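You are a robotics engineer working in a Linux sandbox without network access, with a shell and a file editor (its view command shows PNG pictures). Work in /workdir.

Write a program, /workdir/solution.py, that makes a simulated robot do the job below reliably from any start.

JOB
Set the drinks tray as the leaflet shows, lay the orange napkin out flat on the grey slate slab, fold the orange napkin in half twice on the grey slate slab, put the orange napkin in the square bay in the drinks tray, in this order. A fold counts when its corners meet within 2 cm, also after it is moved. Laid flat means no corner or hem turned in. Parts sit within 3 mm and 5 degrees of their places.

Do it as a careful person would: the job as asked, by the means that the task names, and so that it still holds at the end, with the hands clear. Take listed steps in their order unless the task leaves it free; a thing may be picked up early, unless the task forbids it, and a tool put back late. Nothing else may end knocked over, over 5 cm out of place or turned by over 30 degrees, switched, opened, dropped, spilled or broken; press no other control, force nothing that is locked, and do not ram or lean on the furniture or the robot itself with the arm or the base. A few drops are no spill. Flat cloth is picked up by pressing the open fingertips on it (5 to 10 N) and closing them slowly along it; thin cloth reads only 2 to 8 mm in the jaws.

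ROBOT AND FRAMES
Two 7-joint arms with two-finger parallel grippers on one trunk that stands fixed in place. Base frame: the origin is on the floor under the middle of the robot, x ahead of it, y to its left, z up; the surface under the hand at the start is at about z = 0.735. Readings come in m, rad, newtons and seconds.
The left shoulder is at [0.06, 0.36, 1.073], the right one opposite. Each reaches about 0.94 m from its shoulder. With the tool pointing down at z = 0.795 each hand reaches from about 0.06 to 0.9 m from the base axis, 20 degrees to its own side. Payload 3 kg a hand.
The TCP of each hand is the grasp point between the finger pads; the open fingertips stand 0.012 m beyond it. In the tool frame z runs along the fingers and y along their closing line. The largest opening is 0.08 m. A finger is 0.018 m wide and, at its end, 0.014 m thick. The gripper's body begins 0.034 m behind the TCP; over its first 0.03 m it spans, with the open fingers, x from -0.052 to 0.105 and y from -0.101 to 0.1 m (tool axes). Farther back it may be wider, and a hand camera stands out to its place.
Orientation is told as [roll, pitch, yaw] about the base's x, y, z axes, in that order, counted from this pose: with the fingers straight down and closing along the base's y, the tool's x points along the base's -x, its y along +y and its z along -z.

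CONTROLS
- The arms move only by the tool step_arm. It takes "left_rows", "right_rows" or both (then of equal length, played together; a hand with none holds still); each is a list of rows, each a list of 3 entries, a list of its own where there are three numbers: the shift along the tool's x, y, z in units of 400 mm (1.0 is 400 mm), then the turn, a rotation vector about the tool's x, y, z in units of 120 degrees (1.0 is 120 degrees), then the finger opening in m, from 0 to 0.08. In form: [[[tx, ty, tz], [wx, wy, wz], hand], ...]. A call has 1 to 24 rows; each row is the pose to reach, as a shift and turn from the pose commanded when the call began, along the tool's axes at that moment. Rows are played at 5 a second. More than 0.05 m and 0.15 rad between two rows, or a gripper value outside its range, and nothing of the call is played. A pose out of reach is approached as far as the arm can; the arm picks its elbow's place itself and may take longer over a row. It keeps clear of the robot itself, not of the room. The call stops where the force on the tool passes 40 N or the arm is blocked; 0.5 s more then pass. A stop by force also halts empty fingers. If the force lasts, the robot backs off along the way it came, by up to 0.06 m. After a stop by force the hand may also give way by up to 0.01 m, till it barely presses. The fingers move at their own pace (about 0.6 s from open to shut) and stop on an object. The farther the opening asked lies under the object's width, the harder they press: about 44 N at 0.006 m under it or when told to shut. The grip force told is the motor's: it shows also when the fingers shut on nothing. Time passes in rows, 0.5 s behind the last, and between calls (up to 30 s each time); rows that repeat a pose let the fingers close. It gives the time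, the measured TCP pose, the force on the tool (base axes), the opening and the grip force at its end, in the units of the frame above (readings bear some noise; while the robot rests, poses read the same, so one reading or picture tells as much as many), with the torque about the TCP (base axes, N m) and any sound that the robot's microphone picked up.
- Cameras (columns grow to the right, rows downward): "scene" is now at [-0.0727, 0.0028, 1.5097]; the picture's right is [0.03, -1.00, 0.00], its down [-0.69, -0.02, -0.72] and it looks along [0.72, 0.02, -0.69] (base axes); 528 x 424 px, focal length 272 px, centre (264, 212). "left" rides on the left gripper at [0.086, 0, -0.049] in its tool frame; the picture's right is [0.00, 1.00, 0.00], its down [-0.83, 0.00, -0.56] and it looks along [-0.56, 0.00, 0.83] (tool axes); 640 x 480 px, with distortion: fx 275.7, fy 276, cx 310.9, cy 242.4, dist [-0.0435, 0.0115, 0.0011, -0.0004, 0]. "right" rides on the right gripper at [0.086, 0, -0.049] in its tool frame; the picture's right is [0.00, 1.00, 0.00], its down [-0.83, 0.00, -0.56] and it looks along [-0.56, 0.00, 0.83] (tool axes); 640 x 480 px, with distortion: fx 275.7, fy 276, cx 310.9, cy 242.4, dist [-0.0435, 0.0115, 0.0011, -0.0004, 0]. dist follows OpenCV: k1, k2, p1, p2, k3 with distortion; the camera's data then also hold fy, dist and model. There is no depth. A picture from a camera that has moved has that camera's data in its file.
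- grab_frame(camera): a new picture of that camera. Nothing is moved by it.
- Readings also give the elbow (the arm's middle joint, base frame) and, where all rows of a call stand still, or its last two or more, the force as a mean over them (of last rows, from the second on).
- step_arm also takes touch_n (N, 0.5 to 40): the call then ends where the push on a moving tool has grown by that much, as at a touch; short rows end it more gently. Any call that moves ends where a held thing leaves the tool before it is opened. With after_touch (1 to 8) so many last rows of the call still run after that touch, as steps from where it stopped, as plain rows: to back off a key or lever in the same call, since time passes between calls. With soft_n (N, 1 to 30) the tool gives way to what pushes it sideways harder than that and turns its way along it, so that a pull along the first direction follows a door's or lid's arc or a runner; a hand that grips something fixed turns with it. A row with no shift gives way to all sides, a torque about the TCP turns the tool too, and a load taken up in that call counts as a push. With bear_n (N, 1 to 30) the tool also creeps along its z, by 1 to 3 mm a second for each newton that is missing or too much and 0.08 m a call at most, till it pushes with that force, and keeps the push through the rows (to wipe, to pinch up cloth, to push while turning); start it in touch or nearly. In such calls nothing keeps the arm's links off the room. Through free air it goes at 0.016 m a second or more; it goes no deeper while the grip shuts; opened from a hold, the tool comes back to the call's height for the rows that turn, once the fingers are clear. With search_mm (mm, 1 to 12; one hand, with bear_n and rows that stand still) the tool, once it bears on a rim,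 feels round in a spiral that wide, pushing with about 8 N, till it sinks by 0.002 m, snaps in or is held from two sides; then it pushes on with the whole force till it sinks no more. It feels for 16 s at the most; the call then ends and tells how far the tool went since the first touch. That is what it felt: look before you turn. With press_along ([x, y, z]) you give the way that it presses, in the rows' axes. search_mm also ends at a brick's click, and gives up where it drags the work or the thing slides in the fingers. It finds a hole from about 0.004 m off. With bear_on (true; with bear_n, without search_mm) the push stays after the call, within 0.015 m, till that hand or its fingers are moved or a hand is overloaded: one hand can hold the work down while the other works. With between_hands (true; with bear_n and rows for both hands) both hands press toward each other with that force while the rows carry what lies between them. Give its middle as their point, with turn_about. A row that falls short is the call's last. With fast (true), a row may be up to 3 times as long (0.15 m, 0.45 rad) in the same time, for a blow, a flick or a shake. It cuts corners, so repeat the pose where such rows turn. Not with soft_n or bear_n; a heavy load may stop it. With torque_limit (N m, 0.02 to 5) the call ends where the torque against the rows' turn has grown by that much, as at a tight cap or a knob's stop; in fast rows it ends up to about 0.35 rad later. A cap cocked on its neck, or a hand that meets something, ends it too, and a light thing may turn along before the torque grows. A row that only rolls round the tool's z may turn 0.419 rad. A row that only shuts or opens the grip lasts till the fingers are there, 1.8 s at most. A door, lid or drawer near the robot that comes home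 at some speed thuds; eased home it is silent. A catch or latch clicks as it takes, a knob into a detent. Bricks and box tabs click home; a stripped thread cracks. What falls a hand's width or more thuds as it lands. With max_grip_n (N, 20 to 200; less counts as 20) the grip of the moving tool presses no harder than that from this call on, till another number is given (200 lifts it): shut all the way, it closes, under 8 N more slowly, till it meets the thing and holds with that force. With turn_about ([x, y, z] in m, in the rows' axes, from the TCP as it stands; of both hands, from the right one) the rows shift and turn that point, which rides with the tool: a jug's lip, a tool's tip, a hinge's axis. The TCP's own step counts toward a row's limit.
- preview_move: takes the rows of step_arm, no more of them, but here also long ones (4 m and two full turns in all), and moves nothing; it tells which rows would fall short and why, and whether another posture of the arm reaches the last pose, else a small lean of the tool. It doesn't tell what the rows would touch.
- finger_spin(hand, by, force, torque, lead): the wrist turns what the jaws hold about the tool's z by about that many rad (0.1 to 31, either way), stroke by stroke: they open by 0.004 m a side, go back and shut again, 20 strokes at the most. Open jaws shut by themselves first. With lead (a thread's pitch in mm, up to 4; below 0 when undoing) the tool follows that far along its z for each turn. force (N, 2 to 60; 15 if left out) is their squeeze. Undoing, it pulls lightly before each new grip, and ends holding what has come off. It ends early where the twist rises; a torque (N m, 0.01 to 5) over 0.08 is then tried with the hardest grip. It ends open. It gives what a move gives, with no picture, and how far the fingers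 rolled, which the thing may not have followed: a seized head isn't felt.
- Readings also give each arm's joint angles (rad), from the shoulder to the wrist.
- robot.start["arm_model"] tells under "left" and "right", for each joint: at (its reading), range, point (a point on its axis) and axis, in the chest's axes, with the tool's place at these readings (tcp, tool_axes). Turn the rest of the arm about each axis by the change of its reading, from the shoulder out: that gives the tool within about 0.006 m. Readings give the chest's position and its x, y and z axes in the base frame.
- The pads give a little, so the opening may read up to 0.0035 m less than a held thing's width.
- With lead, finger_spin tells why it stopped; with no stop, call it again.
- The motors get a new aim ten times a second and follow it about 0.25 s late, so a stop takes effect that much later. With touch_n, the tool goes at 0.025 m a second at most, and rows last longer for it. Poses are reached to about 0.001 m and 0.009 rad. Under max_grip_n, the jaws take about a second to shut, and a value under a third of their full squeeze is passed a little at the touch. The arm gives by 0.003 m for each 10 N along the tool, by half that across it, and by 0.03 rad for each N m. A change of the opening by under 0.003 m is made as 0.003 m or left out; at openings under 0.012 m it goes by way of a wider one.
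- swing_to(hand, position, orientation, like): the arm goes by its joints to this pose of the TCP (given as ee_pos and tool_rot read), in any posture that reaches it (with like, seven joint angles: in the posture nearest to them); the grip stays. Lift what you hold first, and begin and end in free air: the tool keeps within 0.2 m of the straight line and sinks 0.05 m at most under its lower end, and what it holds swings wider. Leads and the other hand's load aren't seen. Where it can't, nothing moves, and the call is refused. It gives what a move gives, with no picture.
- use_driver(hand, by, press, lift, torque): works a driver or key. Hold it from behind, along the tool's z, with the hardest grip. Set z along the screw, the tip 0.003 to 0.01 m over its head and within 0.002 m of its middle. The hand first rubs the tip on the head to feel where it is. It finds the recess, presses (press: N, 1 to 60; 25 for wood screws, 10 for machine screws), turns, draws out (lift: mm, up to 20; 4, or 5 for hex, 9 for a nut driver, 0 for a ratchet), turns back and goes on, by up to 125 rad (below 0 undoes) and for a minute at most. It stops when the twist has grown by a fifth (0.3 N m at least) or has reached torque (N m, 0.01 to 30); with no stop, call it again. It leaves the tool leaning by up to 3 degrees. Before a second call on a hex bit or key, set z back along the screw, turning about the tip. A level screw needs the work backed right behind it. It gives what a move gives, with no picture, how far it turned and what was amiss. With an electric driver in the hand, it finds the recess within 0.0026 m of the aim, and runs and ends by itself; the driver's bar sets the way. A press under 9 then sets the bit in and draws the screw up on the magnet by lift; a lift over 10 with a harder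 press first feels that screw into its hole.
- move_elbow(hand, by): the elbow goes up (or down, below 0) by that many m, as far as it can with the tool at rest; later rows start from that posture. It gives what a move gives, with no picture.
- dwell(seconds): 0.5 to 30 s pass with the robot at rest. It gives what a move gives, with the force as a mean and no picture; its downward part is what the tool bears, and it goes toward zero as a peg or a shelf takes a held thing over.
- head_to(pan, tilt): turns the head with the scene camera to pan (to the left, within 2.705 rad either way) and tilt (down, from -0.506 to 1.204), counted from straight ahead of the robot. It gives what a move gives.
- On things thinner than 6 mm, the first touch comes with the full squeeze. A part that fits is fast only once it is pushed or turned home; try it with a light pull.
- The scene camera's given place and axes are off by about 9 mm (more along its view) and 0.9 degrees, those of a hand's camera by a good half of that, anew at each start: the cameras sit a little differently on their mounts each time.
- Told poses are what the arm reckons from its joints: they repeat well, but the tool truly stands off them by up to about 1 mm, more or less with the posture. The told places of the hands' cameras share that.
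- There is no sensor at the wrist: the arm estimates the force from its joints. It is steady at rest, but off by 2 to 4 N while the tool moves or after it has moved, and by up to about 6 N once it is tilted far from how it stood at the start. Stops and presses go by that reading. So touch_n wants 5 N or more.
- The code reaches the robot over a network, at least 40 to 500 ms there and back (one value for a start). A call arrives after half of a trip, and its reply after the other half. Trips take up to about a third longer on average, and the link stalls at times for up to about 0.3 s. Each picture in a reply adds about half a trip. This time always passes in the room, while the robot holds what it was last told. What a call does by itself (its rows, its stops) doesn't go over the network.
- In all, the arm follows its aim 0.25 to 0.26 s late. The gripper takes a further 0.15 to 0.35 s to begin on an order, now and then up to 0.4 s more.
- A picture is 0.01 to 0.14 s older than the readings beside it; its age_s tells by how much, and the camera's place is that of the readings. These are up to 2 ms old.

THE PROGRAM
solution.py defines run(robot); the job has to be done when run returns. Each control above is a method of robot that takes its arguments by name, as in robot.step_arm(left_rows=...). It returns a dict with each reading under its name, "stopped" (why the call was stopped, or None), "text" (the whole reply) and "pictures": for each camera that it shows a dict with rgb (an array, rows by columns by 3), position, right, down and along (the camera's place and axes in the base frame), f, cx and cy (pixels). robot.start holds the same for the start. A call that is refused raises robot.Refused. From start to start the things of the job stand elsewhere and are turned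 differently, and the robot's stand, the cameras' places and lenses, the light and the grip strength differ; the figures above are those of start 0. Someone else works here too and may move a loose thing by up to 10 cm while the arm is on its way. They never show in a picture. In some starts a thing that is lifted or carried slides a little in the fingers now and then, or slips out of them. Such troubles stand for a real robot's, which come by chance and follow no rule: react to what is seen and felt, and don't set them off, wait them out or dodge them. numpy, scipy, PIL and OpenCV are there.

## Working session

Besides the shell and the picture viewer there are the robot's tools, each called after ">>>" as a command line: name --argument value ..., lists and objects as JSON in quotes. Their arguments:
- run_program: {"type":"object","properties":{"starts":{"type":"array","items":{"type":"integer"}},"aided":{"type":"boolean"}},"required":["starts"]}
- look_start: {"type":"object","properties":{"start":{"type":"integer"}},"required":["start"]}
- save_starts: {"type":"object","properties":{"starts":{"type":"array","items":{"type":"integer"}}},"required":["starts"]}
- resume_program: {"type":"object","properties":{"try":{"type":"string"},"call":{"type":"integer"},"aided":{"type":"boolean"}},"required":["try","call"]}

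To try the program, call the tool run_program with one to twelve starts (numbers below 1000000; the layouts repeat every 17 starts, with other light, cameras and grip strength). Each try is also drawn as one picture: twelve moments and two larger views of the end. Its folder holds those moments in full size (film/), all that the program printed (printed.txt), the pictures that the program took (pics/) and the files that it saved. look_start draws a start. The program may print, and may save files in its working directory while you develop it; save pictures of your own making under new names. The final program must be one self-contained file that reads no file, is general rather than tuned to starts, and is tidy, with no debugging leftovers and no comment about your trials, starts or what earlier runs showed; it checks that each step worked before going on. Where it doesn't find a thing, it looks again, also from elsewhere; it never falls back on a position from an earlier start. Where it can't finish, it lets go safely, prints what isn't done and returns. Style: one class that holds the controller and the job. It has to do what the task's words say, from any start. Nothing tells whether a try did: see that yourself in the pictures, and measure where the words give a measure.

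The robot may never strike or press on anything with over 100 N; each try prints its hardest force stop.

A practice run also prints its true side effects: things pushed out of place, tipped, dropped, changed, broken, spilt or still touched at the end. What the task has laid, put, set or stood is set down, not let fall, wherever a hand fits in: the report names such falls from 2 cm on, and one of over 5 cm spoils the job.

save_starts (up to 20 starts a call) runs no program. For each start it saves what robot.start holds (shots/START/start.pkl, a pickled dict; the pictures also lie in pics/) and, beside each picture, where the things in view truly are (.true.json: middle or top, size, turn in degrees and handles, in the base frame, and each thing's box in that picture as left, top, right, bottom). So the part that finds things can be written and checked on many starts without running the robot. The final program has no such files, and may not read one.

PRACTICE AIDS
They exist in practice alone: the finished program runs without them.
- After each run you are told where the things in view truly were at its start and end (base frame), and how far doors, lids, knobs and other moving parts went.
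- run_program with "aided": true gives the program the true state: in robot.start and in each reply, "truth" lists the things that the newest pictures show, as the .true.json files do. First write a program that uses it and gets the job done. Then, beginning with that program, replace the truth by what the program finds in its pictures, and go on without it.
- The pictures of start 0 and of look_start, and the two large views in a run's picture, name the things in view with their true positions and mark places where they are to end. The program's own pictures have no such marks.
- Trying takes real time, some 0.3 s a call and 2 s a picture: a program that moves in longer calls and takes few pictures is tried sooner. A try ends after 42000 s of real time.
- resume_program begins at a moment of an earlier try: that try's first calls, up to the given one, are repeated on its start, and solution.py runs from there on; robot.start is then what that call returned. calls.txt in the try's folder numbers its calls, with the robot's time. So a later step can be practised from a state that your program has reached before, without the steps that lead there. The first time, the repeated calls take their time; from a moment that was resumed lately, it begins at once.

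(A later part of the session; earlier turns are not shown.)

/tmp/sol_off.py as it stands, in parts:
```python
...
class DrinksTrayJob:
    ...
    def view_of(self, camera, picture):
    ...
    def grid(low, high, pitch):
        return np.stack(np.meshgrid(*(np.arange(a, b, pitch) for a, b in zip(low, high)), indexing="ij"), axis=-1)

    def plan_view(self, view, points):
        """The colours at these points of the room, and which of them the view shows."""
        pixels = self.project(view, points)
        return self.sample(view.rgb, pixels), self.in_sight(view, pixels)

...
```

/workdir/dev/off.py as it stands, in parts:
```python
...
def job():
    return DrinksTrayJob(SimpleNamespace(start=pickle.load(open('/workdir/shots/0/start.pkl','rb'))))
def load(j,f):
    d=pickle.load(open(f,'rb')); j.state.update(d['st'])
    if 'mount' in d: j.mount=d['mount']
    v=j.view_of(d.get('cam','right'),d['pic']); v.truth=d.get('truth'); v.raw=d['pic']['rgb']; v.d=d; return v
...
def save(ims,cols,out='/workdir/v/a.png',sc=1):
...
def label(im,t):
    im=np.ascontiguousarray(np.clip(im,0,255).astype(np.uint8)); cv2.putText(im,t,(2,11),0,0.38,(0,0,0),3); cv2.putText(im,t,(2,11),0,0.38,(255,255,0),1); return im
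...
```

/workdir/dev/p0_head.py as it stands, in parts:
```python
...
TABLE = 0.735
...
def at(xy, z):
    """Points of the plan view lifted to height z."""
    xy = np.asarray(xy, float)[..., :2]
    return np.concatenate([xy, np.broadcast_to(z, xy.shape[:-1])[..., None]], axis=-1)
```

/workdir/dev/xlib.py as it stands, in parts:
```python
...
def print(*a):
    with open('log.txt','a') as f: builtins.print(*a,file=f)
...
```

>>> run_program --starts '[166,167,168,169,170,171,172,173,174,175,176,177]' --aided false

```text
start 166: the program ran to its end; ended at 1157 s after 471 calls; force stops 0; side effects: none; picture: runs/051_start166/film.png
truly, at the start (base frame, m): walnut drinks tray middle [0.799, -0.103, 0.746], turned 92.0 degrees; walnut wine decanter middle [0.841, -0.406, 0.799], turned 28.0 degrees; amber glass stopper middle [0.753, -0.501, 0.753], turned 50.0 degrees; green liqueur glass middle [0.538, -0.016, 0.762], turned -107.0 degrees; green liqueur glass middle [0.645, -0.248, 0.762], turned 76.0 degrees; green liqueur glass middle [0.616, 0.008, 0.762], turned -79.0 degrees; green liqueur glass middle [0.645, -0.137, 0.762], turned 66.0 degrees; green liqueur glass middle [0.723, -0.357, 0.762], turned -143.0 degrees; green liqueur glass middle [0.614, -0.384, 0.762], turned 167.0 degrees; yellow olive pot middle [0.558, -0.459, 0.759], turned -83.0 degrees; yellow pot lid middle [0.526, -0.315, 0.75], turned -26.0 degrees; orange napkin middle [0.731, 0.203, 0.749], its own corners [[0.772, 0.239, 0.736], [0.773, 0.151, 0.753], [0.736, 0.153, 0.74], [0.659, 0.297, 0.737]], 36% lying open; grey slate slab top [0.72, 0.213, 0.735], turned 0.0 degrees; square bay in the drinks tray top [0.802, -0.198, 0.743], turned 92.0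 degrees; wooden stopper ring middle [0.738, -0.442, 0.743], turned -90.0 degrees; brass acorn cap middle [0.785, 0.415, 0.747], turned -90.0 degrees
truly, at the end (base frame, m): walnut drinks tray middle [0.799, -0.103, 0.746], turned 92.0 degrees; walnut wine decanter middle [0.752, -0.068, 0.807], turned 51.0 degrees; amber glass stopper middle [0.753, -0.068, 0.876], turned 66.0 degrees; green liqueur glass middle [0.794, 0.06, 0.77], turned -76.0 degrees; green liqueur glass middle [0.733, 0.001, 0.77], turned 89.0 degrees; green liqueur glass middle [0.858, 0.061, 0.77], turned -42.0 degrees; green liqueur glass middle [0.86, 0.006, 0.77], turned 70.0 degrees; green liqueur glass middle [0.796, 0.003, 0.77], turned -88.0 degrees; green liqueur glass middle [0.73, 0.056, 0.77], turned 172.0 degrees; yellow olive pot middle [0.848, -0.065, 0.767], turned -128.0 degrees; yellow pot lid middle [0.849, -0.065, 0.799], turned 4.0 degrees; orange napkin middle [0.792, -0.202, 0.746], its own corners [[0.733, -0.261, 0.751], [0.728, -0.269, 0.746], [0.728, -0.265, 0.747], [0.724, -0.257, 0.751]], 27% lying open; grey slate slab top [0.72, 0.213, 0.735], turned 0.0 degrees; square bay in the drinks tray top [0.803, -0.198, 0.743], turned 92.0 degrees; small round cheese middle [0.58, 0.642, 0.756], turned 120.0 degrees; small round cheese middle [0.58, 0.712, 0.756], turned 50.0 degrees

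start 167: the program ran to its end; ended at 1192 s after 545 calls; force stops 0; side effects: none; picture: runs/051_start167/film.png
truly, at the start (base frame, m): walnut drinks tray middle [0.793, -0.068, 0.746], turned -86.0 degrees; walnut wine decanter middle [0.918, -0.332, 0.799], turned 164.0 degrees; amber glass stopper middle [0.844, -0.331, 0.753], turned 90.0 degrees; green liqueur glass middle [0.604, 0.103, 0.762], turned -145.0 degrees; green liqueur glass middle [0.636, -0.005, 0.762], turned 97.0 degrees; green liqueur glass middle [0.538, 0.013, 0.762], turned 127.0 degrees; green liqueur glass middle [0.634, -0.094, 0.762], turned 107.0 degrees; green liqueur glass middle [0.577, -0.184, 0.762], turned 81.0 degrees; green liqueur glass middle [0.563, -0.09, 0.762], turned -43.0 degrees; yellow olive pot middle [0.655, -0.33, 0.759], turned -96.0 degrees; yellow pot lid middle [0.566, -0.291, 0.75], turned -46.0 degrees; orange napkin middle [0.68, 0.356, 0.753], its own corners [[0.709, 0.403, 0.736], [0.736, 0.315, 0.746], [0.737, 0.331, 0.743], [0.625, 0.449, 0.736]], 27% lying open; grey slate slab top [0.72, 0.313, 0.735], turned 0.0 degrees; square bay in the drinks tray top [0.786, 0.026, 0.743], turned -86.0 degrees; wooden stopper ring middle [0.738, -0.342, 0.743], turned -90.0 degrees; brass acorn cap middle [0.785, 0.515, 0.747], turned -90.0 degrees
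truly, at the end (base frame, m): walnut drinks tray middle [0.793, -0.068, 0.746], turned -86.0 degrees; walnut wine decanter middle [0.841, -0.101, 0.807], turned 157.0 degrees; amber glass stopper middle [0.841, -0.101, 0.874], turned 111.0 degrees; green liqueur glass middle [0.8, -0.175, 0.77], turned 177.0 degrees; green liqueur glass middle [0.869, -0.226, 0.77], turned 97.0 degrees; green liqueur glass middle [0.74, -0.235, 0.77], turned 96.0 degrees; green liqueur glass middle [0.863, -0.171, 0.77], turned 37.0 degrees; green liqueur glass middle [0.804, -0.231, 0.77], turned 75.0 degrees; green liqueur glass middle [0.736, -0.179, 0.77], turned -72.0 degrees; yellow olive pot middle [0.745, -0.108, 0.767], turned -73.0 degrees; yellow pot lid middle [0.745, -0.109, 0.799], turned -40.0 degrees; orange napkin middle [0.778, 0.019, 0.746], its own corners [[0.723, -0.044, 0.752], [0.715, -0.048, 0.747], [0.715, -0.043, 0.75], [0.716, -0.043, 0.751]], 27% lying open; grey slate slab top [0.72, 0.313, 0.735], turned 0.0 degrees; square bay in the drinks tray top [0.786, 0.026, 0.743], turned -86.0 degrees; small round cheese middle [0.58, 0.742, 0.756], turned 120.0 degrees; green roof middle [0.645, 0.597, 0.759], turned -90.0 degrees

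start 168: the program ran to its end; ended at 1115 s after 469 calls; force stops 0; side effects: none; picture: runs/051_start168/film.png
truly, at the start (base frame, m): walnut drinks tray middle [0.781, -0.096, 0.746], turned -87.0 degrees; walnut wine decanter middle [0.86, -0.349, 0.799], turned -13.0 degrees; amber glass stopper middle [0.753, -0.334, 0.754], turned -82.0 degrees; green liqueur glass middle [0.55, 0.077, 0.762], turned 142.0 degrees; green liqueur glass middle [0.624, -0.284, 0.762], turned 11.0 degrees; green liqueur glass middle [0.561, -0.024, 0.762], turned -105.0 degrees; green liqueur glass middle [0.577, -0.103, 0.762], turned 87.0 degrees; green liqueur glass middle [0.558, -0.167, 0.762], turned -171.0 degrees; green liqueur glass middle [0.555, -0.288, 0.762], turned -122.0 degrees; yellow olive pot middle [0.666, -0.362, 0.759], turned -89.0 degrees; yellow pot lid middle [0.569, -0.383, 0.75], turned 128.0 degrees; orange napkin middle [0.693, 0.332, 0.75], its own corners [[0.708, 0.388, 0.736], [0.747, 0.304, 0.738], [0.74, 0.32, 0.769], [0.608, 0.416, 0.736]], 32% lying open; grey slate slab top [0.72, 0.313, 0.735], turned 0.0 degrees; square bay in the drinks tray top [0.776, -0.001, 0.743], turned -87.0 degrees; wooden stopper ring middle [0.753, -0.334, 0.743], turned -82.0 degrees; brass acorn cap middle [0.785, 0.515, 0.747], turned -90.0 degrees
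truly, at the end (base frame, m): walnut drinks tray middle [0.781, -0.096, 0.746], turned -87.0 degrees; walnut wine decanter middle [0.827, -0.13, 0.807], turned -6.0 degrees; amber glass stopper middle [0.827, -0.13, 0.874], turned -9.0 degrees; green liqueur glass middle [0.724, -0.261, 0.77], turned 105.0 degrees; green liqueur glass middle [0.849, -0.2, 0.77], turned -8.0 degrees; green liqueur glass middle [0.785, -0.203, 0.77], turned -97.0 degrees; green liqueur glass middle [0.853, -0.255, 0.77], turned 109.0 degrees; green liqueur glass middle [0.788, -0.258, 0.77], turned -179.0 degrees; green liqueur glass middle [0.721, -0.206, 0.77], turned -129.0 degrees; yellow olive pot middle [0.733, -0.135, 0.767], turned -125.0 degrees; yellow pot lid middle [0.734, -0.136, 0.799], turned 121.0 degrees; orange napkin middle [0.766, -0.008, 0.746], its own corners [[0.704, -0.067, 0.75], [0.701, -0.072, 0.744], [0.696, -0.063, 0.744], [0.699, -0.066, 0.747]], 26% lying open; grey slate slab top [0.72, 0.313, 0.735], turned 0.0 degrees; square bay in the drinks tray top [0.776, -0.001, 0.743], turned -87.0 degrees; small round cheese middle [0.58, 0.742, 0.756], turned 120.0 degrees; green roof middle [0.645, 0.597, 0.759], turned -90.0 degrees

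start 169: the program ran to its end; ended at 1178 s after 520 calls; force stops 0; side effects: none; picture: runs/051_start169/film.png
truly, at the start (base frame, m): walnut drinks tray middle [0.787, -0.064, 0.746], turned -86.0 degrees; walnut wine decanter middle [0.815, -0.323, 0.799], turned -10.0 degrees; amber glass stopper middle [0.85, -0.394, 0.753], turned 45.0 degrees; green liqueur glass middle [0.595, 0.117, 0.762], turned -90.0 degrees; green liqueur glass middle [0.606, 0.052, 0.762], turned 85.0 degrees; green liqueur glass middle [0.618, -0.01, 0.762], turned 125.0 degrees; green liqueur glass middle [0.583, -0.085, 0.762], turned -84.0 degrees; green liqueur glass middle [0.624, -0.2, 0.762], turned 56.0 degrees; green liqueur glass middle [0.56, -0.296, 0.762], turned -47.0 degrees; yellow olive pot middle [0.662, -0.349, 0.759], turned -81.0 degrees; yellow pot lid middle [0.577, -0.382, 0.75], turned -60.0 degrees; orange napkin middle [0.665, 0.297, 0.751], its own corners [[0.682, 0.332, 0.736], [0.73, 0.276, 0.747], [0.708, 0.279, 0.769], [0.584, 0.379, 0.736]], 30% lying open; square bay in the drinks tray top [0.781, 0.031, 0.743], turned -86.0 degrees; wooden stopper ring middle [0.738, -0.342, 0.743], turned -90.0 degrees
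truly, at the end (base frame, m): walnut drinks tray middle [0.787, -0.064, 0.746], turned -86.0 degrees; walnut wine decanter middle [0.836, -0.096, 0.807], turned 19.0 degrees; amber glass stopper middle [0.836, -0.096, 0.874], turned 60.0 degrees; green liqueur glass middle [0.797, -0.226, 0.77], turned -128.0 degrees; green liqueur glass middle [0.793, -0.17, 0.77], turned 34.0 degrees; green liqueur glass middle [0.861, -0.221, 0.77], turned 140.0 degrees; green liqueur glass middle [0.729, -0.174, 0.77], turned -92.0 degrees; green liqueur glass middle [0.857, -0.166, 0.77], turned 28.0 degrees; green liqueur glass middle [0.733, -0.23, 0.77], turned -47.0 degrees; yellow olive pot middle [0.739, -0.104, 0.767], turned -59.0 degrees; yellow pot lid middle [0.739, -0.104, 0.799], turned -60.0 degrees; orange napkin middle [0.776, 0.025, 0.746], its own corners [[0.712, -0.038, 0.75], [0.717, -0.04, 0.745], [0.717, -0.039, 0.744], [0.717, -0.038, 0.752]], 27% lying open; grey slate slab top [0.72, 0.313, 0.735], turned 0.0 degrees; square bay in the drinks tray top [0.78, 0.031, 0.743], turned -86.0 degrees; small round cheese middle [0.58, 0.742, 0.756], turned 120.0 degrees; green roof middle [0.645, 0.597, 0.759], turned -90.0 degrees

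start 170: the program ran to its end; ended at 1075 s after 460 calls; force stops 0; side effects: none; picture: runs/051_start170/film.png
truly, at the start (base frame, m): walnut drinks tray middle [0.782, -0.018, 0.746], turned 80.0 degrees; walnut wine decanter middle [0.858, -0.311, 0.799], turned -165.0 degrees; amber glass stopper middle [0.745, -0.262, 0.753], turned -100.0 degrees; green liqueur glass middle [0.532, -0.031, 0.762], turned 97.0 degrees; green liqueur glass middle [0.566, 0.134, 0.762], turned 172.0 degrees; green liqueur glass middle [0.595, -0.088, 0.762], turned -99.0 degrees; green liqueur glass middle [0.598, -0.011, 0.762], turned 92.0 degrees; green liqueur glass middle [0.544, -0.296, 0.762], turned -6.0 degrees; green liqueur glass middle [0.606, -0.21, 0.762], turned -73.0 degrees; yellow olive pot middle [0.63, -0.286, 0.759], turned 2.0 degrees; yellow pot lid middle [0.574, -0.374, 0.75], turned -114.0 degrees; orange napkin middle [0.7, 0.343, 0.751], its own corners [[0.73, 0.403, 0.736], [0.717, 0.276, 0.736], [0.732, 0.311, 0.766], [0.619, 0.429, 0.736]], 31% lying open; grey slate slab top [0.72, 0.313, 0.735], turned 0.0 degrees; square bay in the drinks tray top [0.765, -0.111, 0.743], turned 80.0 degrees; wooden stopper ring middle [0.738, -0.342, 0.743], turned -90.0 degrees; brass acorn cap middle [0.785, 0.515, 0.747], turned -90.0 degrees
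truly, at the end (base frame, m): walnut drinks tray middle [0.781, -0.018, 0.746], turned 80.0 degrees; walnut wine decanter middle [0.742, 0.025, 0.807], turned 165.0 degrees; amber glass stopper middle [0.743, 0.025, 0.876], turned -32.0 degrees; green liqueur glass middle [0.736, 0.098, 0.77], turned 118.0 degrees; green liqueur glass middle [0.808, 0.143, 0.77], turned -180.0 degrees; green liqueur glass middle [0.871, 0.132, 0.77], turned -129.0 degrees; green liqueur glass middle [0.799, 0.087, 0.77], turned 121.0 degrees; green liqueur glass middle [0.745, 0.152, 0.77], turned -14.0 degrees; green liqueur glass middle [0.863, 0.076, 0.77], turned -110.0 degrees; yellow olive pot middle [0.838, 0.008, 0.767], turned 52.0 degrees; yellow pot lid middle [0.838, 0.007, 0.799], turned 178.0 degrees; orange napkin middle [0.755, -0.116, 0.746], its own corners [[0.684, -0.163, 0.752], [0.677, -0.166, 0.744], [0.676, -0.16, 0.744], [0.68, -0.162, 0.751]], 26% lying open; grey slate slab top [0.72, 0.313, 0.735], turned 0.0 degrees; square bay in the drinks tray top [0.765, -0.111, 0.743], turned 80.0 degrees; small round cheese middle [0.58, 0.742, 0.756], turned 120.0 degrees; green roof middle [0.645, 0.597, 0.759], turned -90.0 degrees

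start 171: the program ran to its end; ended at 1109 s after 524 calls; force stops 0; side effects: none; picture: runs/051_start171/film.png
truly, at the start (base frame, m): walnut drinks tray middle [0.784, -0.059, 0.746], turned -89.0 degrees; walnut wine decanter middle [0.973, -0.33, 0.799], turned -107.0 degrees; amber glass stopper middle [0.834, -0.371, 0.754], turned -84.0 degrees; green liqueur glass middle [0.594, 0.109, 0.762], turned 97.0 degrees; green liqueur glass middle [0.589, 0.049, 0.762], turned -99.0 degrees; green liqueur glass middle [0.61, -0.146, 0.762], turned -162.0 degrees; green liqueur glass middle [0.573, -0.317, 0.762], turned 8.0 degrees; green liqueur glass middle [0.806, -0.31, 0.762], turned 171.0 degrees; green liqueur glass middle [0.562, -0.227, 0.762], turned -165.0 degrees; yellow olive pot middle [0.56, -0.058, 0.759], turned 144.0 degrees; yellow pot lid middle [0.657, -0.32, 0.75], turned -22.0 degrees; orange napkin middle [0.666, 0.261, 0.752], its own corners [[0.658, 0.32, 0.736], [0.726, 0.219, 0.736], [0.704, 0.271, 0.776], [0.581, 0.305, 0.735]], 28% lying open; grey slate slab top [0.72, 0.313, 0.735], turned 0.0 degrees; square bay in the drinks tray top [0.782, 0.036, 0.743], turned -89.0 degrees
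truly, at the end (base frame, m): walnut drinks tray middle [0.784, -0.059, 0.746], turned -89.0 degrees; walnut wine decanter middle [0.831, -0.094, 0.807], turned -114.0 degrees; amber glass stopper middle [0.831, -0.094, 0.876], turned -171.0 degrees; green liqueur glass middle [0.784, -0.166, 0.77], turned 75.0 degrees; green liqueur glass middle [0.786, -0.221, 0.77], turned -129.0 degrees; green liqueur glass middle [0.851, -0.22, 0.77], turned -168.0 degrees; green liqueur glass middle [0.721, -0.166, 0.77], turned 0.0 degrees; green liqueur glass middle [0.849, -0.164, 0.77], turned 172.0 degrees; green liqueur glass middle [0.722, -0.222, 0.77], turned -172.0 degrees; yellow olive pot middle [0.735, -0.096, 0.767], turned 107.0 degrees; yellow pot lid middle [0.734, -0.096, 0.799], turned 8.0 degrees; orange napkin middle [0.774, 0.03, 0.746], its own corners [[0.705, -0.028, 0.744], [0.706, -0.03, 0.744], [0.712, -0.028, 0.753], [0.708, -0.026, 0.748]], 26% lying open; grey slate slab top [0.72, 0.313, 0.735], turned 0.0 degrees; square bay in the drinks tray top [0.782, 0.036, 0.743], turned -89.0 degrees; small round cheese middle [0.58, 0.742, 0.756], turned 120.0 degrees; green roof middle [0.645, 0.597, 0.759], turned -90.0 degrees

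start 172: the program ran to its end; ended at 1734 s after 702 calls; force stops 0; side effects: none; picture: runs/051_start172/film.png
truly, at the start (base frame, m): walnut drinks tray middle [0.768, -0.121, 0.746], turned 89.0 degrees; walnut wine decanter middle [0.834, -0.383, 0.799], turned -37.0 degrees; amber glass stopper middle [0.655, -0.351, 0.753], turned 99.0 degrees; green liqueur glass middle [0.524, -0.009, 0.762], turned -158.0 degrees; green liqueur glass middle [0.607, -0.051, 0.762], turned -98.0 degrees; green liqueur glass middle [0.612, -0.175, 0.762], turned 101.0 degrees; green liqueur glass middle [0.569, 0.068, 0.762], turned -89.0 degrees; green liqueur glass middle [0.612, -0.257, 0.762], turned -163.0 degrees; green liqueur glass middle [0.525, -0.321, 0.762], turned -138.0 degrees; yellow olive pot middle [0.654, -0.425, 0.759], turned -81.0 degrees; yellow pot lid middle [0.567, -0.409, 0.75], turned -79.0 degrees; orange napkin middle [0.711, 0.222, 0.752], its own corners [[0.747, 0.256, 0.736], [0.753, 0.17, 0.764], [0.749, 0.187, 0.766], [0.68, 0.33, 0.736]], 30% lying open; grey slate slab top [0.72, 0.263, 0.735], turned 0.0 degrees; square bay in the drinks tray top [0.766, -0.216, 0.743], turned 89.0 degrees; wooden stopper ring middle [0.738, -0.392, 0.743], turned -90.0 degrees; brass acorn cap middle [0.785, 0.465, 0.747], turned -90.0 degrees
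truly, at the end (base frame, m): walnut drinks tray middle [0.768, -0.121, 0.746], turned 89.0 degrees; walnut wine decanter middle [0.722, -0.085, 0.807], turned -11.0 degrees; amber glass stopper middle [0.722, -0.085, 0.874], turned 84.0 degrees; green liqueur glass middle [0.706, -0.014, 0.77], turned -143.0 degrees; green liqueur glass middle [0.835, 0.04, 0.77], turned -172.0 degrees; green liqueur glass middle [0.834, -0.017, 0.77], turned 116.0 degrees; green liqueur glass middle [0.77, 0.041, 0.77], turned -59.0 degrees; green liqueur glass middle [0.771, -0.016, 0.77], turned -142.0 degrees; green liqueur glass middle [0.708, 0.041, 0.77], turned -75.0 degrees; yellow olive pot middle [0.819, -0.087, 0.767], turned -59.0 degrees; yellow pot lid middle [0.818, -0.087, 0.799], turned -56.0 degrees; orange napkin middle [0.76, -0.224, 0.75], its own corners [[0.686, -0.278, 0.744], [0.691, -0.268, 0.756], [0.686, -0.269, 0.745], [0.687, -0.275, 0.745]], 26% lying open; grey slate slab top [0.72, 0.263, 0.735], turned 0.0 degrees; square bay in the drinks tray top [0.766, -0.216, 0.743], turned 89.0 degrees; small round cheese middle [0.58, 0.692, 0.756], turned 120.0 degrees; green roof middle [0.645, 0.547, 0.759], turned -90.0 degrees

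start 173: the program ran to its end; ended at 1086 s after 443 calls; force stops 0; side effects: none; picture: runs/051_start173/film.png
truly, at the start (base frame, m): walnut drinks tray middle [0.796, -0.043, 0.746], turned -87.0 degrees; walnut wine decanter middle [0.932, -0.327, 0.799], turned 167.0 degrees; amber glass stopper middle [0.736, -0.292, 0.754], turned -81.0 degrees; green liqueur glass middle [0.637, 0.107, 0.762], turned -52.0 degrees; green liqueur glass middle [0.574, -0.005, 0.762], turned -92.0 degrees; green liqueur glass middle [0.61, -0.161, 0.762], turned 88.0 degrees; green liqueur glass middle [0.629, -0.069, 0.762], turned -168.0 degrees; green liqueur glass middle [0.54, -0.11, 0.762], turned 18.0 degrees; green liqueur glass middle [0.652, -0.307, 0.762], turned -118.0 degrees; yellow olive pot middle [0.819, -0.303, 0.759], turned 5.0 degrees; yellow pot lid middle [0.563, -0.26, 0.75], turned -92.0 degrees; orange napkin middle [0.712, 0.366, 0.751], its own corners [[0.708, 0.426, 0.736], [0.778, 0.365, 0.736], [0.714, 0.301, 0.736], [0.622, 0.434, 0.736]], 33% lying open; grey slate slab top [0.72, 0.313, 0.735], turned 0.0 degrees; square bay in the drinks tray top [0.791, 0.052, 0.743], turned -87.0 degrees; wooden stopper ring middle [0.736, -0.292, 0.743], turned -81.0 degrees; leaflet middle [1.045, -0.012, 0.868], turned -95.0 degrees
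truly, at the end (base frame, m): walnut drinks tray middle [0.796, -0.043, 0.746], turned -87.0 degrees; walnut wine decanter middle [0.845, -0.076, 0.807], turned 160.0 degrees; amber glass stopper middle [0.845, -0.075, 0.875], turned -51.0 degrees; green liqueur glass middle [0.87, -0.201, 0.77], turned -52.0 degrees; green liqueur glass middle [0.738, -0.153, 0.77], turned -129.0 degrees; green liqueur glass middle [0.805, -0.205, 0.77], turned 43.0 degrees; green liqueur glass middle [0.802, -0.15, 0.77], turned -160.0 degrees; green liqueur glass middle [0.741, -0.209, 0.77], turned -7.0 degrees; green liqueur glass middle [0.866, -0.145, 0.77], turned -110.0 degrees; yellow olive pot middle [0.748, -0.082, 0.767], turned -17.0 degrees; yellow pot lid middle [0.748, -0.081, 0.799], turned -145.0 degrees; orange napkin middle [0.782, 0.048, 0.746], its own corners [[0.719, -0.01, 0.748], [0.72, -0.016, 0.744], [0.725, -0.016, 0.748], [0.719, -0.016, 0.749]], 25% lying open; grey slate slab top [0.72, 0.313, 0.735], turned 0.0 degrees; square bay in the drinks tray top [0.791, 0.052, 0.743], turned -87.0 degrees; small round cheese middle [0.58, 0.742, 0.756], turned 120.0 degrees; green roof middle [0.645, 0.597, 0.759], turned -90.0 degrees

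start 174: the program ran to its end; ended at 1576 s after 634 calls; force stops 0; side effects: none; picture: runs/051_start174/film.png
truly, at the start (base frame, m): walnut drinks tray middle [0.787, -0.091, 0.746], turned -95.0 degrees; walnut wine decanter middle [0.877, -0.354, 0.799], turned -11.0 degrees; amber glass stopper middle [0.614, -0.13, 0.753], turned 113.0 degrees; green liqueur glass middle [0.559, 0.097, 0.762], turned -105.0 degrees; green liqueur glass middle [0.621, 0.028, 0.762], turned 128.0 degrees; green liqueur glass middle [0.628, -0.059, 0.762], turned 58.0 degrees; green liqueur glass middle [0.547, -0.119, 0.762], turned 57.0 degrees; green liqueur glass middle [0.622, -0.281, 0.762], turned 0.0 degrees; green liqueur glass middle [0.628, -0.203, 0.762], turned -123.0 degrees; yellow olive pot middle [0.668, -0.357, 0.759], turned -78.0 degrees; yellow pot lid middle [0.577, -0.367, 0.75], turned 25.0 degrees; orange napkin middle [0.728, 0.286, 0.75], its own corners [[0.766, 0.341, 0.736], [0.786, 0.238, 0.736], [0.677, 0.166, 0.736], [0.679, 0.39, 0.737]], 40% lying open; grey slate slab top [0.72, 0.313, 0.735], turned 0.0 degrees; square bay in the drinks tray top [0.795, 0.003, 0.743], turned -95.0 degrees; wooden stopper ring middle [0.738, -0.342, 0.743], turned -90.0 degrees
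truly, at the end (base frame, m): walnut drinks tray middle [0.787, -0.091, 0.746], turned -95.0 degrees; walnut wine decanter middle [0.831, -0.13, 0.807], turned -25.0 degrees; amber glass stopper middle [0.831, -0.13, 0.874], turned -23.0 degrees; green liqueur glass middle [0.714, -0.193, 0.77], turned -158.0 degrees; green liqueur glass middle [0.774, -0.253, 0.77], turned 82.0 degrees; green liqueur glass middle [0.778, -0.198, 0.77], turned 13.0 degrees; green liqueur glass middle [0.71, -0.248, 0.77], turned 34.0 degrees; green liqueur glass middle [0.837, -0.259, 0.77], turned 7.0 degrees; green liqueur glass middle [0.842, -0.203, 0.77], turned -115.0 degrees; yellow olive pot middle [0.735, -0.123, 0.767], turned -108.0 degrees; yellow pot lid middle [0.735, -0.124, 0.799], turned 48.0 degrees; orange napkin middle [0.788, -0.002, 0.747], its own corners [[0.709, -0.042, 0.75], [0.715, -0.055, 0.744], [0.715, -0.048, 0.753], [0.716, -0.05, 0.751]], 27% lying open; grey slate slab top [0.72, 0.313, 0.735], turned 0.0 degrees; square bay in the drinks tray top [0.795, 0.003, 0.743], turned -95.0 degrees; small round cheese middle [0.58, 0.742, 0.756], turned 120.0 degrees; green roof middle [0.645, 0.597, 0.759], turned -90.0 degrees

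start 175: the program ran to its end; ended at 1925 s after 822 calls; force stops 0; side effects: none; picture: runs/051_start175/film.png
truly, at the start (base frame, m): walnut drinks tray middle [0.797, 0.003, 0.746], turned 90.0 degrees; walnut wine decanter middle [0.843, -0.369, 0.799], turned 52.0 degrees; amber glass stopper middle [0.926, -0.279, 0.753], turned -37.0 degrees; green liqueur glass middle [0.557, 0.003, 0.762], turned -32.0 degrees; green liqueur glass middle [0.633, 0.037, 0.762], turned 76.0 degrees; green liqueur glass middle [0.766, -0.281, 0.762], turned 75.0 degrees; green liqueur glass middle [0.621, -0.059, 0.762], turned 174.0 degrees; green liqueur glass middle [0.601, -0.139, 0.762], turned -96.0 degrees; green liqueur glass middle [0.623, -0.248, 0.762], turned -113.0 degrees; yellow olive pot middle [0.664, -0.352, 0.759], turned -106.0 degrees; yellow pot lid middle [0.571, -0.369, 0.75], turned -63.0 degrees; orange napkin middle [0.715, 0.344, 0.754], its own corners [[0.753, 0.38, 0.736], [0.753, 0.28, 0.75], [0.736, 0.302, 0.783], [0.684, 0.44, 0.738]], 25% lying open; square bay in the drinks tray top [0.798, -0.092, 0.743], turned 90.0 degrees; wooden stopper ring middle [0.738, -0.342, 0.743], turned -90.0 degrees
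truly, at the end (base frame, m): walnut drinks tray middle [0.797, 0.003, 0.746], turned 90.0 degrees; walnut wine decanter middle [0.751, 0.038, 0.807], turned 83.0 degrees; amber glass stopper middle [0.751, 0.039, 0.875], turned -36.0 degrees; green liqueur glass middle [0.795, 0.166, 0.77], turned -2.0 degrees; green liqueur glass middle [0.86, 0.166, 0.77], turned 46.0 degrees; green liqueur glass middle [0.733, 0.109, 0.77], turned 90.0 degrees; green liqueur glass middle [0.861, 0.11, 0.77], turned 146.0 degrees; green liqueur glass middle [0.797, 0.11, 0.77], turned -126.0 degrees; green liqueur glass middle [0.731, 0.164, 0.77], turned -112.0 degrees; yellow olive pot middle [0.847, 0.039, 0.767], turned -77.0 degrees; yellow pot lid middle [0.846, 0.039, 0.799], turned -40.0 degrees; orange napkin middle [0.792, -0.097, 0.747], its own corners [[0.724, -0.154, 0.749], [0.741, -0.159, 0.754], [0.722, -0.157, 0.744], [0.73, -0.16, 0.744]], 25% lying open; grey slate slab top [0.72, 0.313, 0.735], turned 0.0 degrees; square bay in the drinks tray top [0.798, -0.092, 0.743], turned 90.0 degrees; small round cheese middle [0.58, 0.742, 0.756], turned 120.0 degrees; green roof middle [0.645, 0.597, 0.759], turned -90.0 degrees

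start 176: the program ran to its end; ended at 1186 s after 488 calls; force stops 0; side effects: none; picture: runs/051_start176/film.png
truly, at the start (base frame, m): walnut drinks tray middle [0.784, 0.026, 0.746], turned 84.0 degrees; walnut wine decanter middle [0.866, -0.254, 0.799], turned -49.0 degrees; amber glass stopper middle [0.676, -0.226, 0.754], turned -113.0 degrees; green liqueur glass middle [0.597, 0.161, 0.762], turned -55.0 degrees; green liqueur glass middle [0.536, 0.058, 0.762], turned -69.0 degrees; green liqueur glass middle [0.607, 0.055, 0.762], turned 174.0 degrees; green liqueur glass middle [0.568, -0.043, 0.762], turned 148.0 degrees; green liqueur glass middle [0.613, -0.131, 0.762], turned -89.0 degrees; green liqueur glass middle [0.587, -0.191, 0.762], turned -71.0 degrees; yellow olive pot middle [0.658, -0.309, 0.759], turned -86.0 degrees; yellow pot lid middle [0.573, -0.287, 0.75], turned -155.0 degrees; orange napkin middle [0.657, 0.37, 0.75], its own corners [[0.692, 0.431, 0.736], [0.697, 0.324, 0.75], [0.679, 0.343, 0.788], [0.585, 0.461, 0.736]], 33% lying open; grey slate slab top [0.72, 0.363, 0.735], turned 0.0 degrees; square bay in the drinks tray top [0.774, -0.069, 0.743], turned 84.0 degrees; wooden stopper ring middle [0.676, -0.226, 0.743], turned -113.0 degrees
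truly, at the end (base frame, m): walnut drinks tray middle [0.784, 0.026, 0.746], turned 84.0 degrees; walnut wine decanter middle [0.743, 0.066, 0.807], turned -42.0 degrees; amber glass stopper middle [0.744, 0.066, 0.875], turned -76.0 degrees; green liqueur glass middle [0.867, 0.179, 0.77], turned -63.0 degrees; green liqueur glass middle [0.738, 0.195, 0.77], turned -54.0 degrees; green liqueur glass middle [0.797, 0.131, 0.77], turned -179.0 degrees; green liqueur glass middle [0.733, 0.138, 0.77], turned -166.0 degrees; green liqueur glass middle [0.86, 0.123, 0.77], turned -82.0 degrees; green liqueur glass middle [0.802, 0.188, 0.77], turned -37.0 degrees; yellow olive pot middle [0.838, 0.055, 0.767], turned -96.0 degrees; yellow pot lid middle [0.838, 0.055, 0.799], turned -169.0 degrees; orange napkin middle [0.768, -0.072, 0.746], its own corners [[0.695, -0.124, 0.745], [0.699, -0.129, 0.744], [0.696, -0.121, 0.75], [0.694, -0.122, 0.745]], 27% lying open; grey slate slab top [0.72, 0.363, 0.735], turned 0.0 degrees; square bay in the drinks tray top [0.774, -0.069, 0.743], turned 84.0 degrees; green roof middle [0.645, 0.647, 0.759], turned -90.0 degrees; small round cheese middle [0.58, 0.792, 0.756], turned 120.0 degrees

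start 177: the program ran to its end; ended at 1135 s after 440 calls; force stops 0; side effects: none; picture: runs/051_start177/film.png
truly, at the start (base frame, m): walnut drinks tray middle [0.796, -0.062, 0.746], turned -95.0 degrees; walnut wine decanter middle [0.809, -0.423, 0.799], turned 0.0 degrees; amber glass stopper middle [0.839, -0.353, 0.753], turned 96.0 degrees; green liqueur glass middle [0.626, -0.166, 0.762], turned 102.0 degrees; green liqueur glass middle [0.645, -0.313, 0.762], turned 56.0 degrees; green liqueur glass middle [0.619, 0.042, 0.762], turned -50.0 degrees; green liqueur glass middle [0.562, -0.064, 0.762], turned 146.0 degrees; green liqueur glass middle [0.558, -0.181, 0.762], turned -93.0 degrees; green liqueur glass middle [0.556, -0.262, 0.762], turned 139.0 degrees; yellow olive pot middle [0.721, -0.313, 0.759], turned -95.0 degrees; yellow pot lid middle [0.602, -0.403, 0.75], turned 170.0 degrees; orange napkin middle [0.685, 0.235, 0.756], its own corners [[0.687, 0.289, 0.736], [0.732, 0.204, 0.742], [0.737, 0.234, 0.766], [0.595, 0.302, 0.736]], 26% lying open; square bay in the drinks tray top [0.805, 0.033, 0.743], turned -95.0 degrees; brass acorn cap middle [0.785, 0.465, 0.747], turned -90.0 degrees; green roof middle [0.645, 0.547, 0.759], turned -90.0 degrees; brass acorn cap middle [0.785, 0.515, 0.747], turned -90.0 degrees
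truly, at the end (base frame, m): walnut drinks tray middle [0.796, -0.062, 0.746], turned -95.0 degrees; walnut wine decanter middle [0.84, -0.102, 0.807], turned 23.0 degrees; amber glass stopper middle [0.84, -0.102, 0.874], turned 110.0 degrees; green liqueur glass middle [0.844, -0.23, 0.77], turned 102.0 degrees; green liqueur glass middle [0.85, -0.174, 0.77], turned 35.0 degrees; green liqueur glass middle [0.787, -0.167, 0.77], turned -96.0 degrees; green liqueur glass middle [0.781, -0.224, 0.77], turned 115.0 degrees; green liqueur glass middle [0.722, -0.162, 0.77], turned -121.0 degrees; green liqueur glass middle [0.717, -0.218, 0.77], turned 132.0 degrees; yellow olive pot middle [0.744, -0.093, 0.767], turned -99.0 degrees; yellow pot lid middle [0.743, -0.093, 0.799], turned 166.0 degrees; orange napkin middle [0.795, 0.029, 0.746], its own corners [[0.733, -0.03, 0.752], [0.722, -0.024, 0.747], [0.72, -0.019, 0.749], [0.723, -0.024, 0.748]], 26% lying open; grey slate slab top [0.72, 0.263, 0.735], turned 0.0 degrees; square bay in the drinks tray top [0.805, 0.032, 0.743], turned -95.0 degrees; small round cheese middle [0.58, 0.692, 0.756], turned 120.0 degrees; green roof middle [0.645, 0.547, 0.759], turned -90.0 degrees
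```

```bash
cd /workdir; cp solution.py dev/final051.py; cat > dev/gaps.py <<'EOF'
import numpy as np
E={166:[[0.733,-0.261,0.751],[0.728,-0.269,0.746],[0.728,-0.265,0.747],[0.724,-0.257,0.751]],
167:[[0.723,-0.044,0.752],[0.715,-0.048,0.747],[0.715,-0.043,0.75],[0.716,-0.043,0.751]],
168:[[0.704,-0.067,0.75],[0.701,-0.072,0.744],[0.696,-0.063,0.744],[0.699,-0.066,0.747]],
169:[[0.712,-0.038,0.75],[0.717,-0.04,0.745],[0.717,-0.039,0.744],[0.717,-0.038,0.752]],
170:[[0.684,-0.163,0.752],[0.677,-0.166,0.744],[0.676,-0.16,0.744],[0.68,-0.162,0.751]],
171:[[0.705,-0.028,0.744],[0.706,-0.03,0.744],[0.712,-0.028,0.753],[0.708,-0.026,0.748]],
172:[[0.686,-0.278,0.744],[0.691,-0.268,0.756],[0.686,-0.269,0.745],[0.687,-0.275,0.745]],
173:[[0.719,-0.01,0.748],[0.72,-0.016,0.744],[0.725,-0.016,0.748],[0.719,-0.016,0.749]],
174:[[0.709,-0.042,0.75],[0.715,-0.055,0.744],[0.715,-0.048,0.753],[0.716,-0.05,0.751]],
175:[[0.724,-0.154,0.749],[0.741,-0.159,0.754],[0.722,-0.157,0.744],[0.73,-0.16,0.744]],
176:[[0.695,-0.124,0.745],[0.699,-0.129,0.744],[0.696,-0.121,0.75],[0.694,-0.122,0.745]],
177:[[0.733,-0.03,0.752],[0.722,-0.024,0.747],[0.72,-0.019,0.749],[0.723,-0.024,0.748]]}
for k,C in E.items():
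    C=np.array(C); D=np.linalg.norm(C[:,None]-C[None],axis=-1); print(k,np.round(D.max()*1e3,1),np.round(np.linalg.norm((C[:,None]-C[None])[...,:2],axis=-1).max()*1e3,1))
EOF
python3 dev/gaps.py; for r in runs/051_*; do echo $r $(cat $r/printed.txt | head -3); done; ls runs/051_start175 runs/051_start175/film; ls runs/051_start175/pics | wc -l; du -sh runs
```

```text
166 13.6 12.6
167 10.2 8.9
168 10.8 10.3
169 8.1 5.4
170 11.7 8.5
171 11.4 7.0
172 16.4 11.2
173 8.5 8.5
174 15.5 14.3
175 21.6 19.1
176 10.4 8.6
177 17.3 17.0
runs/051_start166
runs/051_start167
runs/051_start168
runs/051_start169
runs/051_start170
runs/051_start171
runs/051_start172
runs/051_start173
runs/051_start174
runs/051_start175
runs/051_start176
runs/051_start177
runs/051_start175:
calls.txt
film
film.png
pics
printed.txt
solution.py

runs/051_start175/film:
00_0s.png
01_59s.png
02_119s.png
03_214s.png
04_342s.png
05_529s.png
06_727s.png
07_943s.png
08_1114s.png
09_1306s.png
10_1611s.png
11_1925s.png
346
2.8G	runs
```

View /workdir/runs/051_start175/film.png

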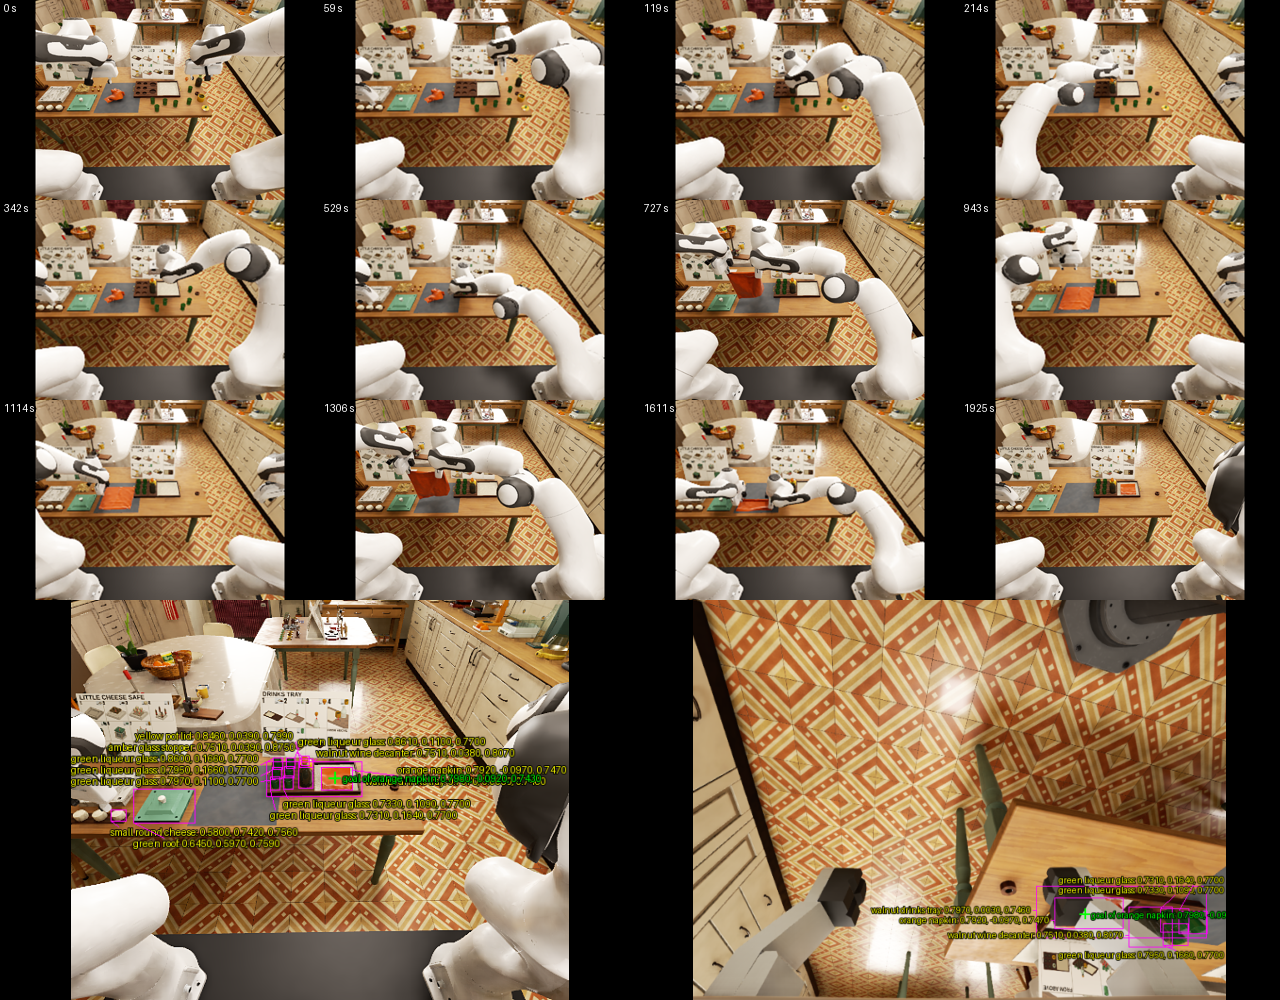

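```bash
cd /workdir; ls runs/051_start175/pics | tail -4; cat runs/051_start175/pics/$(ls runs/051_start175/pics | grep json | tail -1) | head -c 700; echo
cat > dev/t_un.py <<'EOF'
# contact sheet of the top views of unaided runs
exec(open('/workdir/dev/off.py').read())
import json
from PIL import Image
def views(r):
    j=job(); out=[]
    for f in sorted(glob.glob(f'{r}/pics/*.json')):
        if 'true' in f: continue
        d=json.load(open(f))
        if 'left' in f and abs(d['position'][2]-TABLE-0.33)<0.004 and d['along'][2]<-0.97:
            d['rgb']=np.array(Image.open(f[:-5]+'.png').convert('RGB')); out.append((os.path.basename(f)[:3],j.view_of('scene',d)))
    return j,out
if __name__=='__main__':
    ims=[]; N=int(os.environ.get('N',14))
    for a in sys.argv[1:]:
        r=glob.glob(f'/workdir/runs/{a}')[0]; j,vs=views(r); row=[]
        for n,v in vs:
            y=v.origin[1]; g=j.grid((0.49,y-0.18),(0.89,y+0.18),0.0036)
            row.append(label(j.plan_view(v,at(g,TABLE+0.002))[0][::-1,::-1],r[-3:]+':'+n))
        row=row[-N:] if os.environ.get('LAST','1')=='1' else row[1:]
        while len(row)%N: row.append(row[0]*0)
        ims+=row
    save(ims,N)
EOF
N=13 python3 dev/t_un.py 051_start1{66,67,68,69,70,71,72,73,74,75,76,77}
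```

```text
881_right.json
881_right.png
883_right.json
883_right.png
{"position": [0.7023, -0.1057, 0.9952], "right": [-0.0002, 1.0, 0.0022], "down": [0.9224, -0.0006, 0.3863], "along": [0.3863, 0.0022, -0.9224], "f": 275.7, "cx": 310.9, "cy": 242.4, "fy": 276.0, "dist": [-0.0435, 0.0115, 0.0011, -0.0004, 0], "model": "radial", "age_s": 0.017}
```

View /workdir/v/a.png

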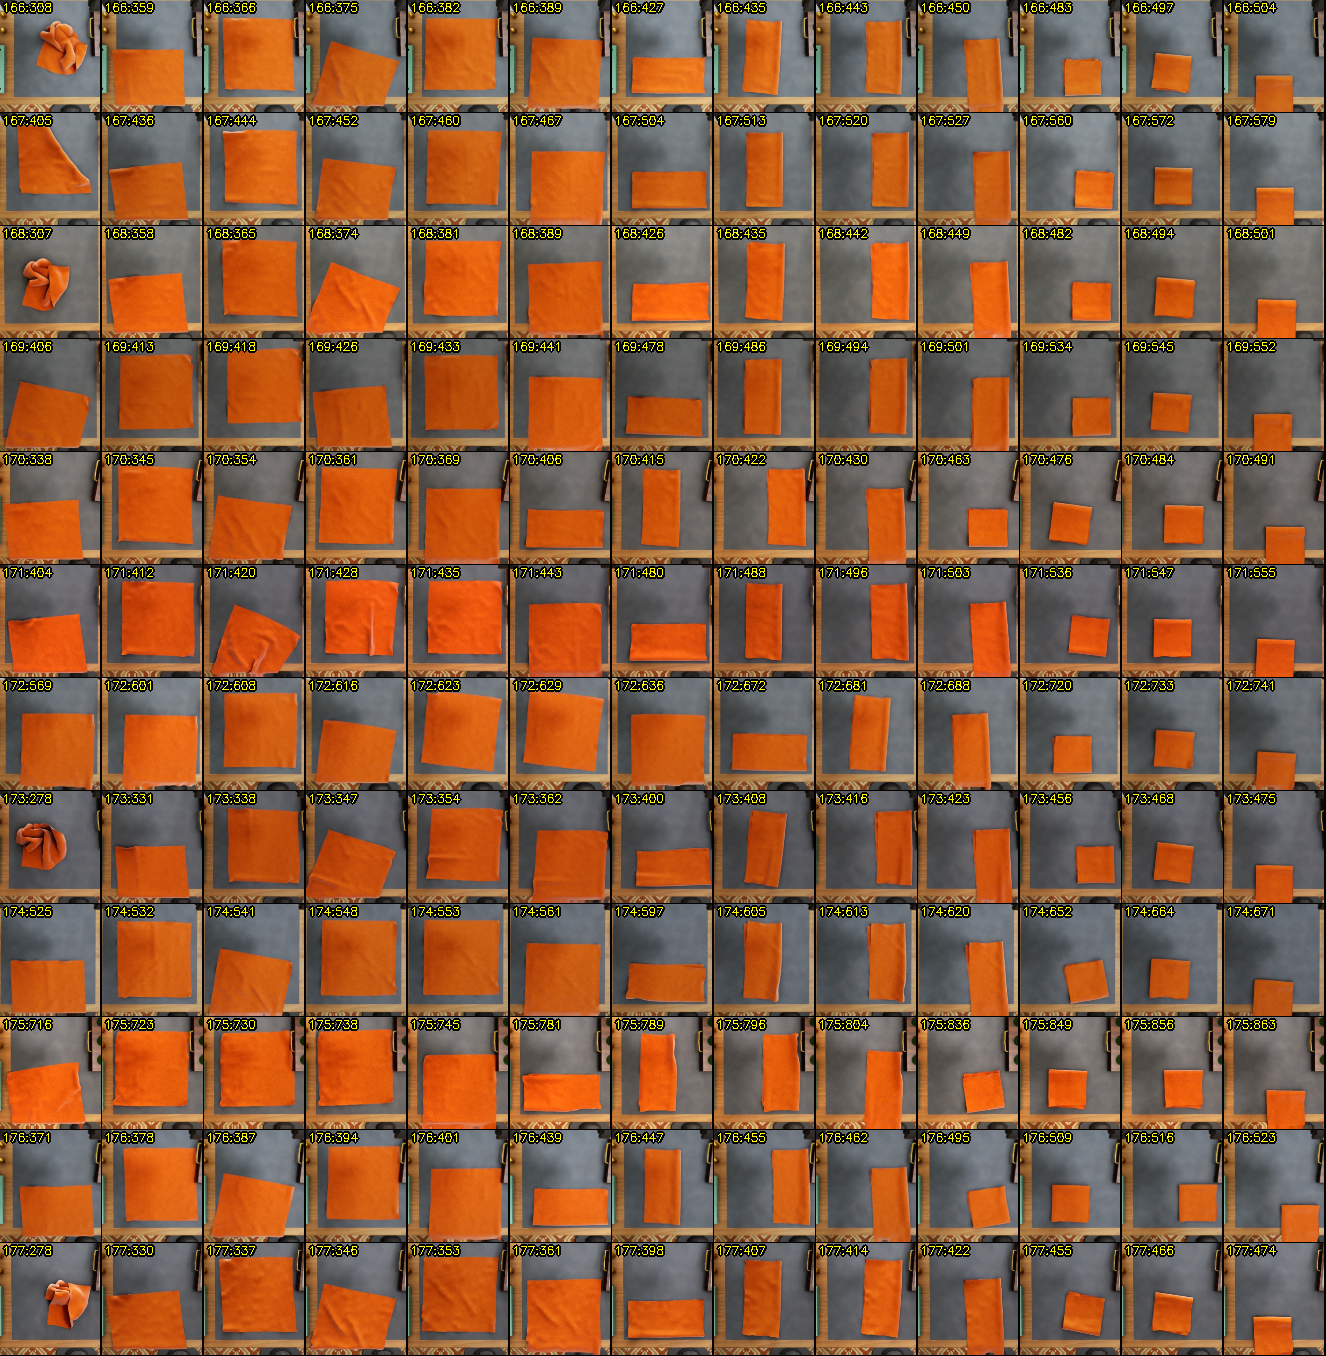

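```bash
cd /workdir; LAST=0 N=13 python3 dev/t_un.py 051_start1{67,69,71,72,74,75}
```

```text
(no output)
```

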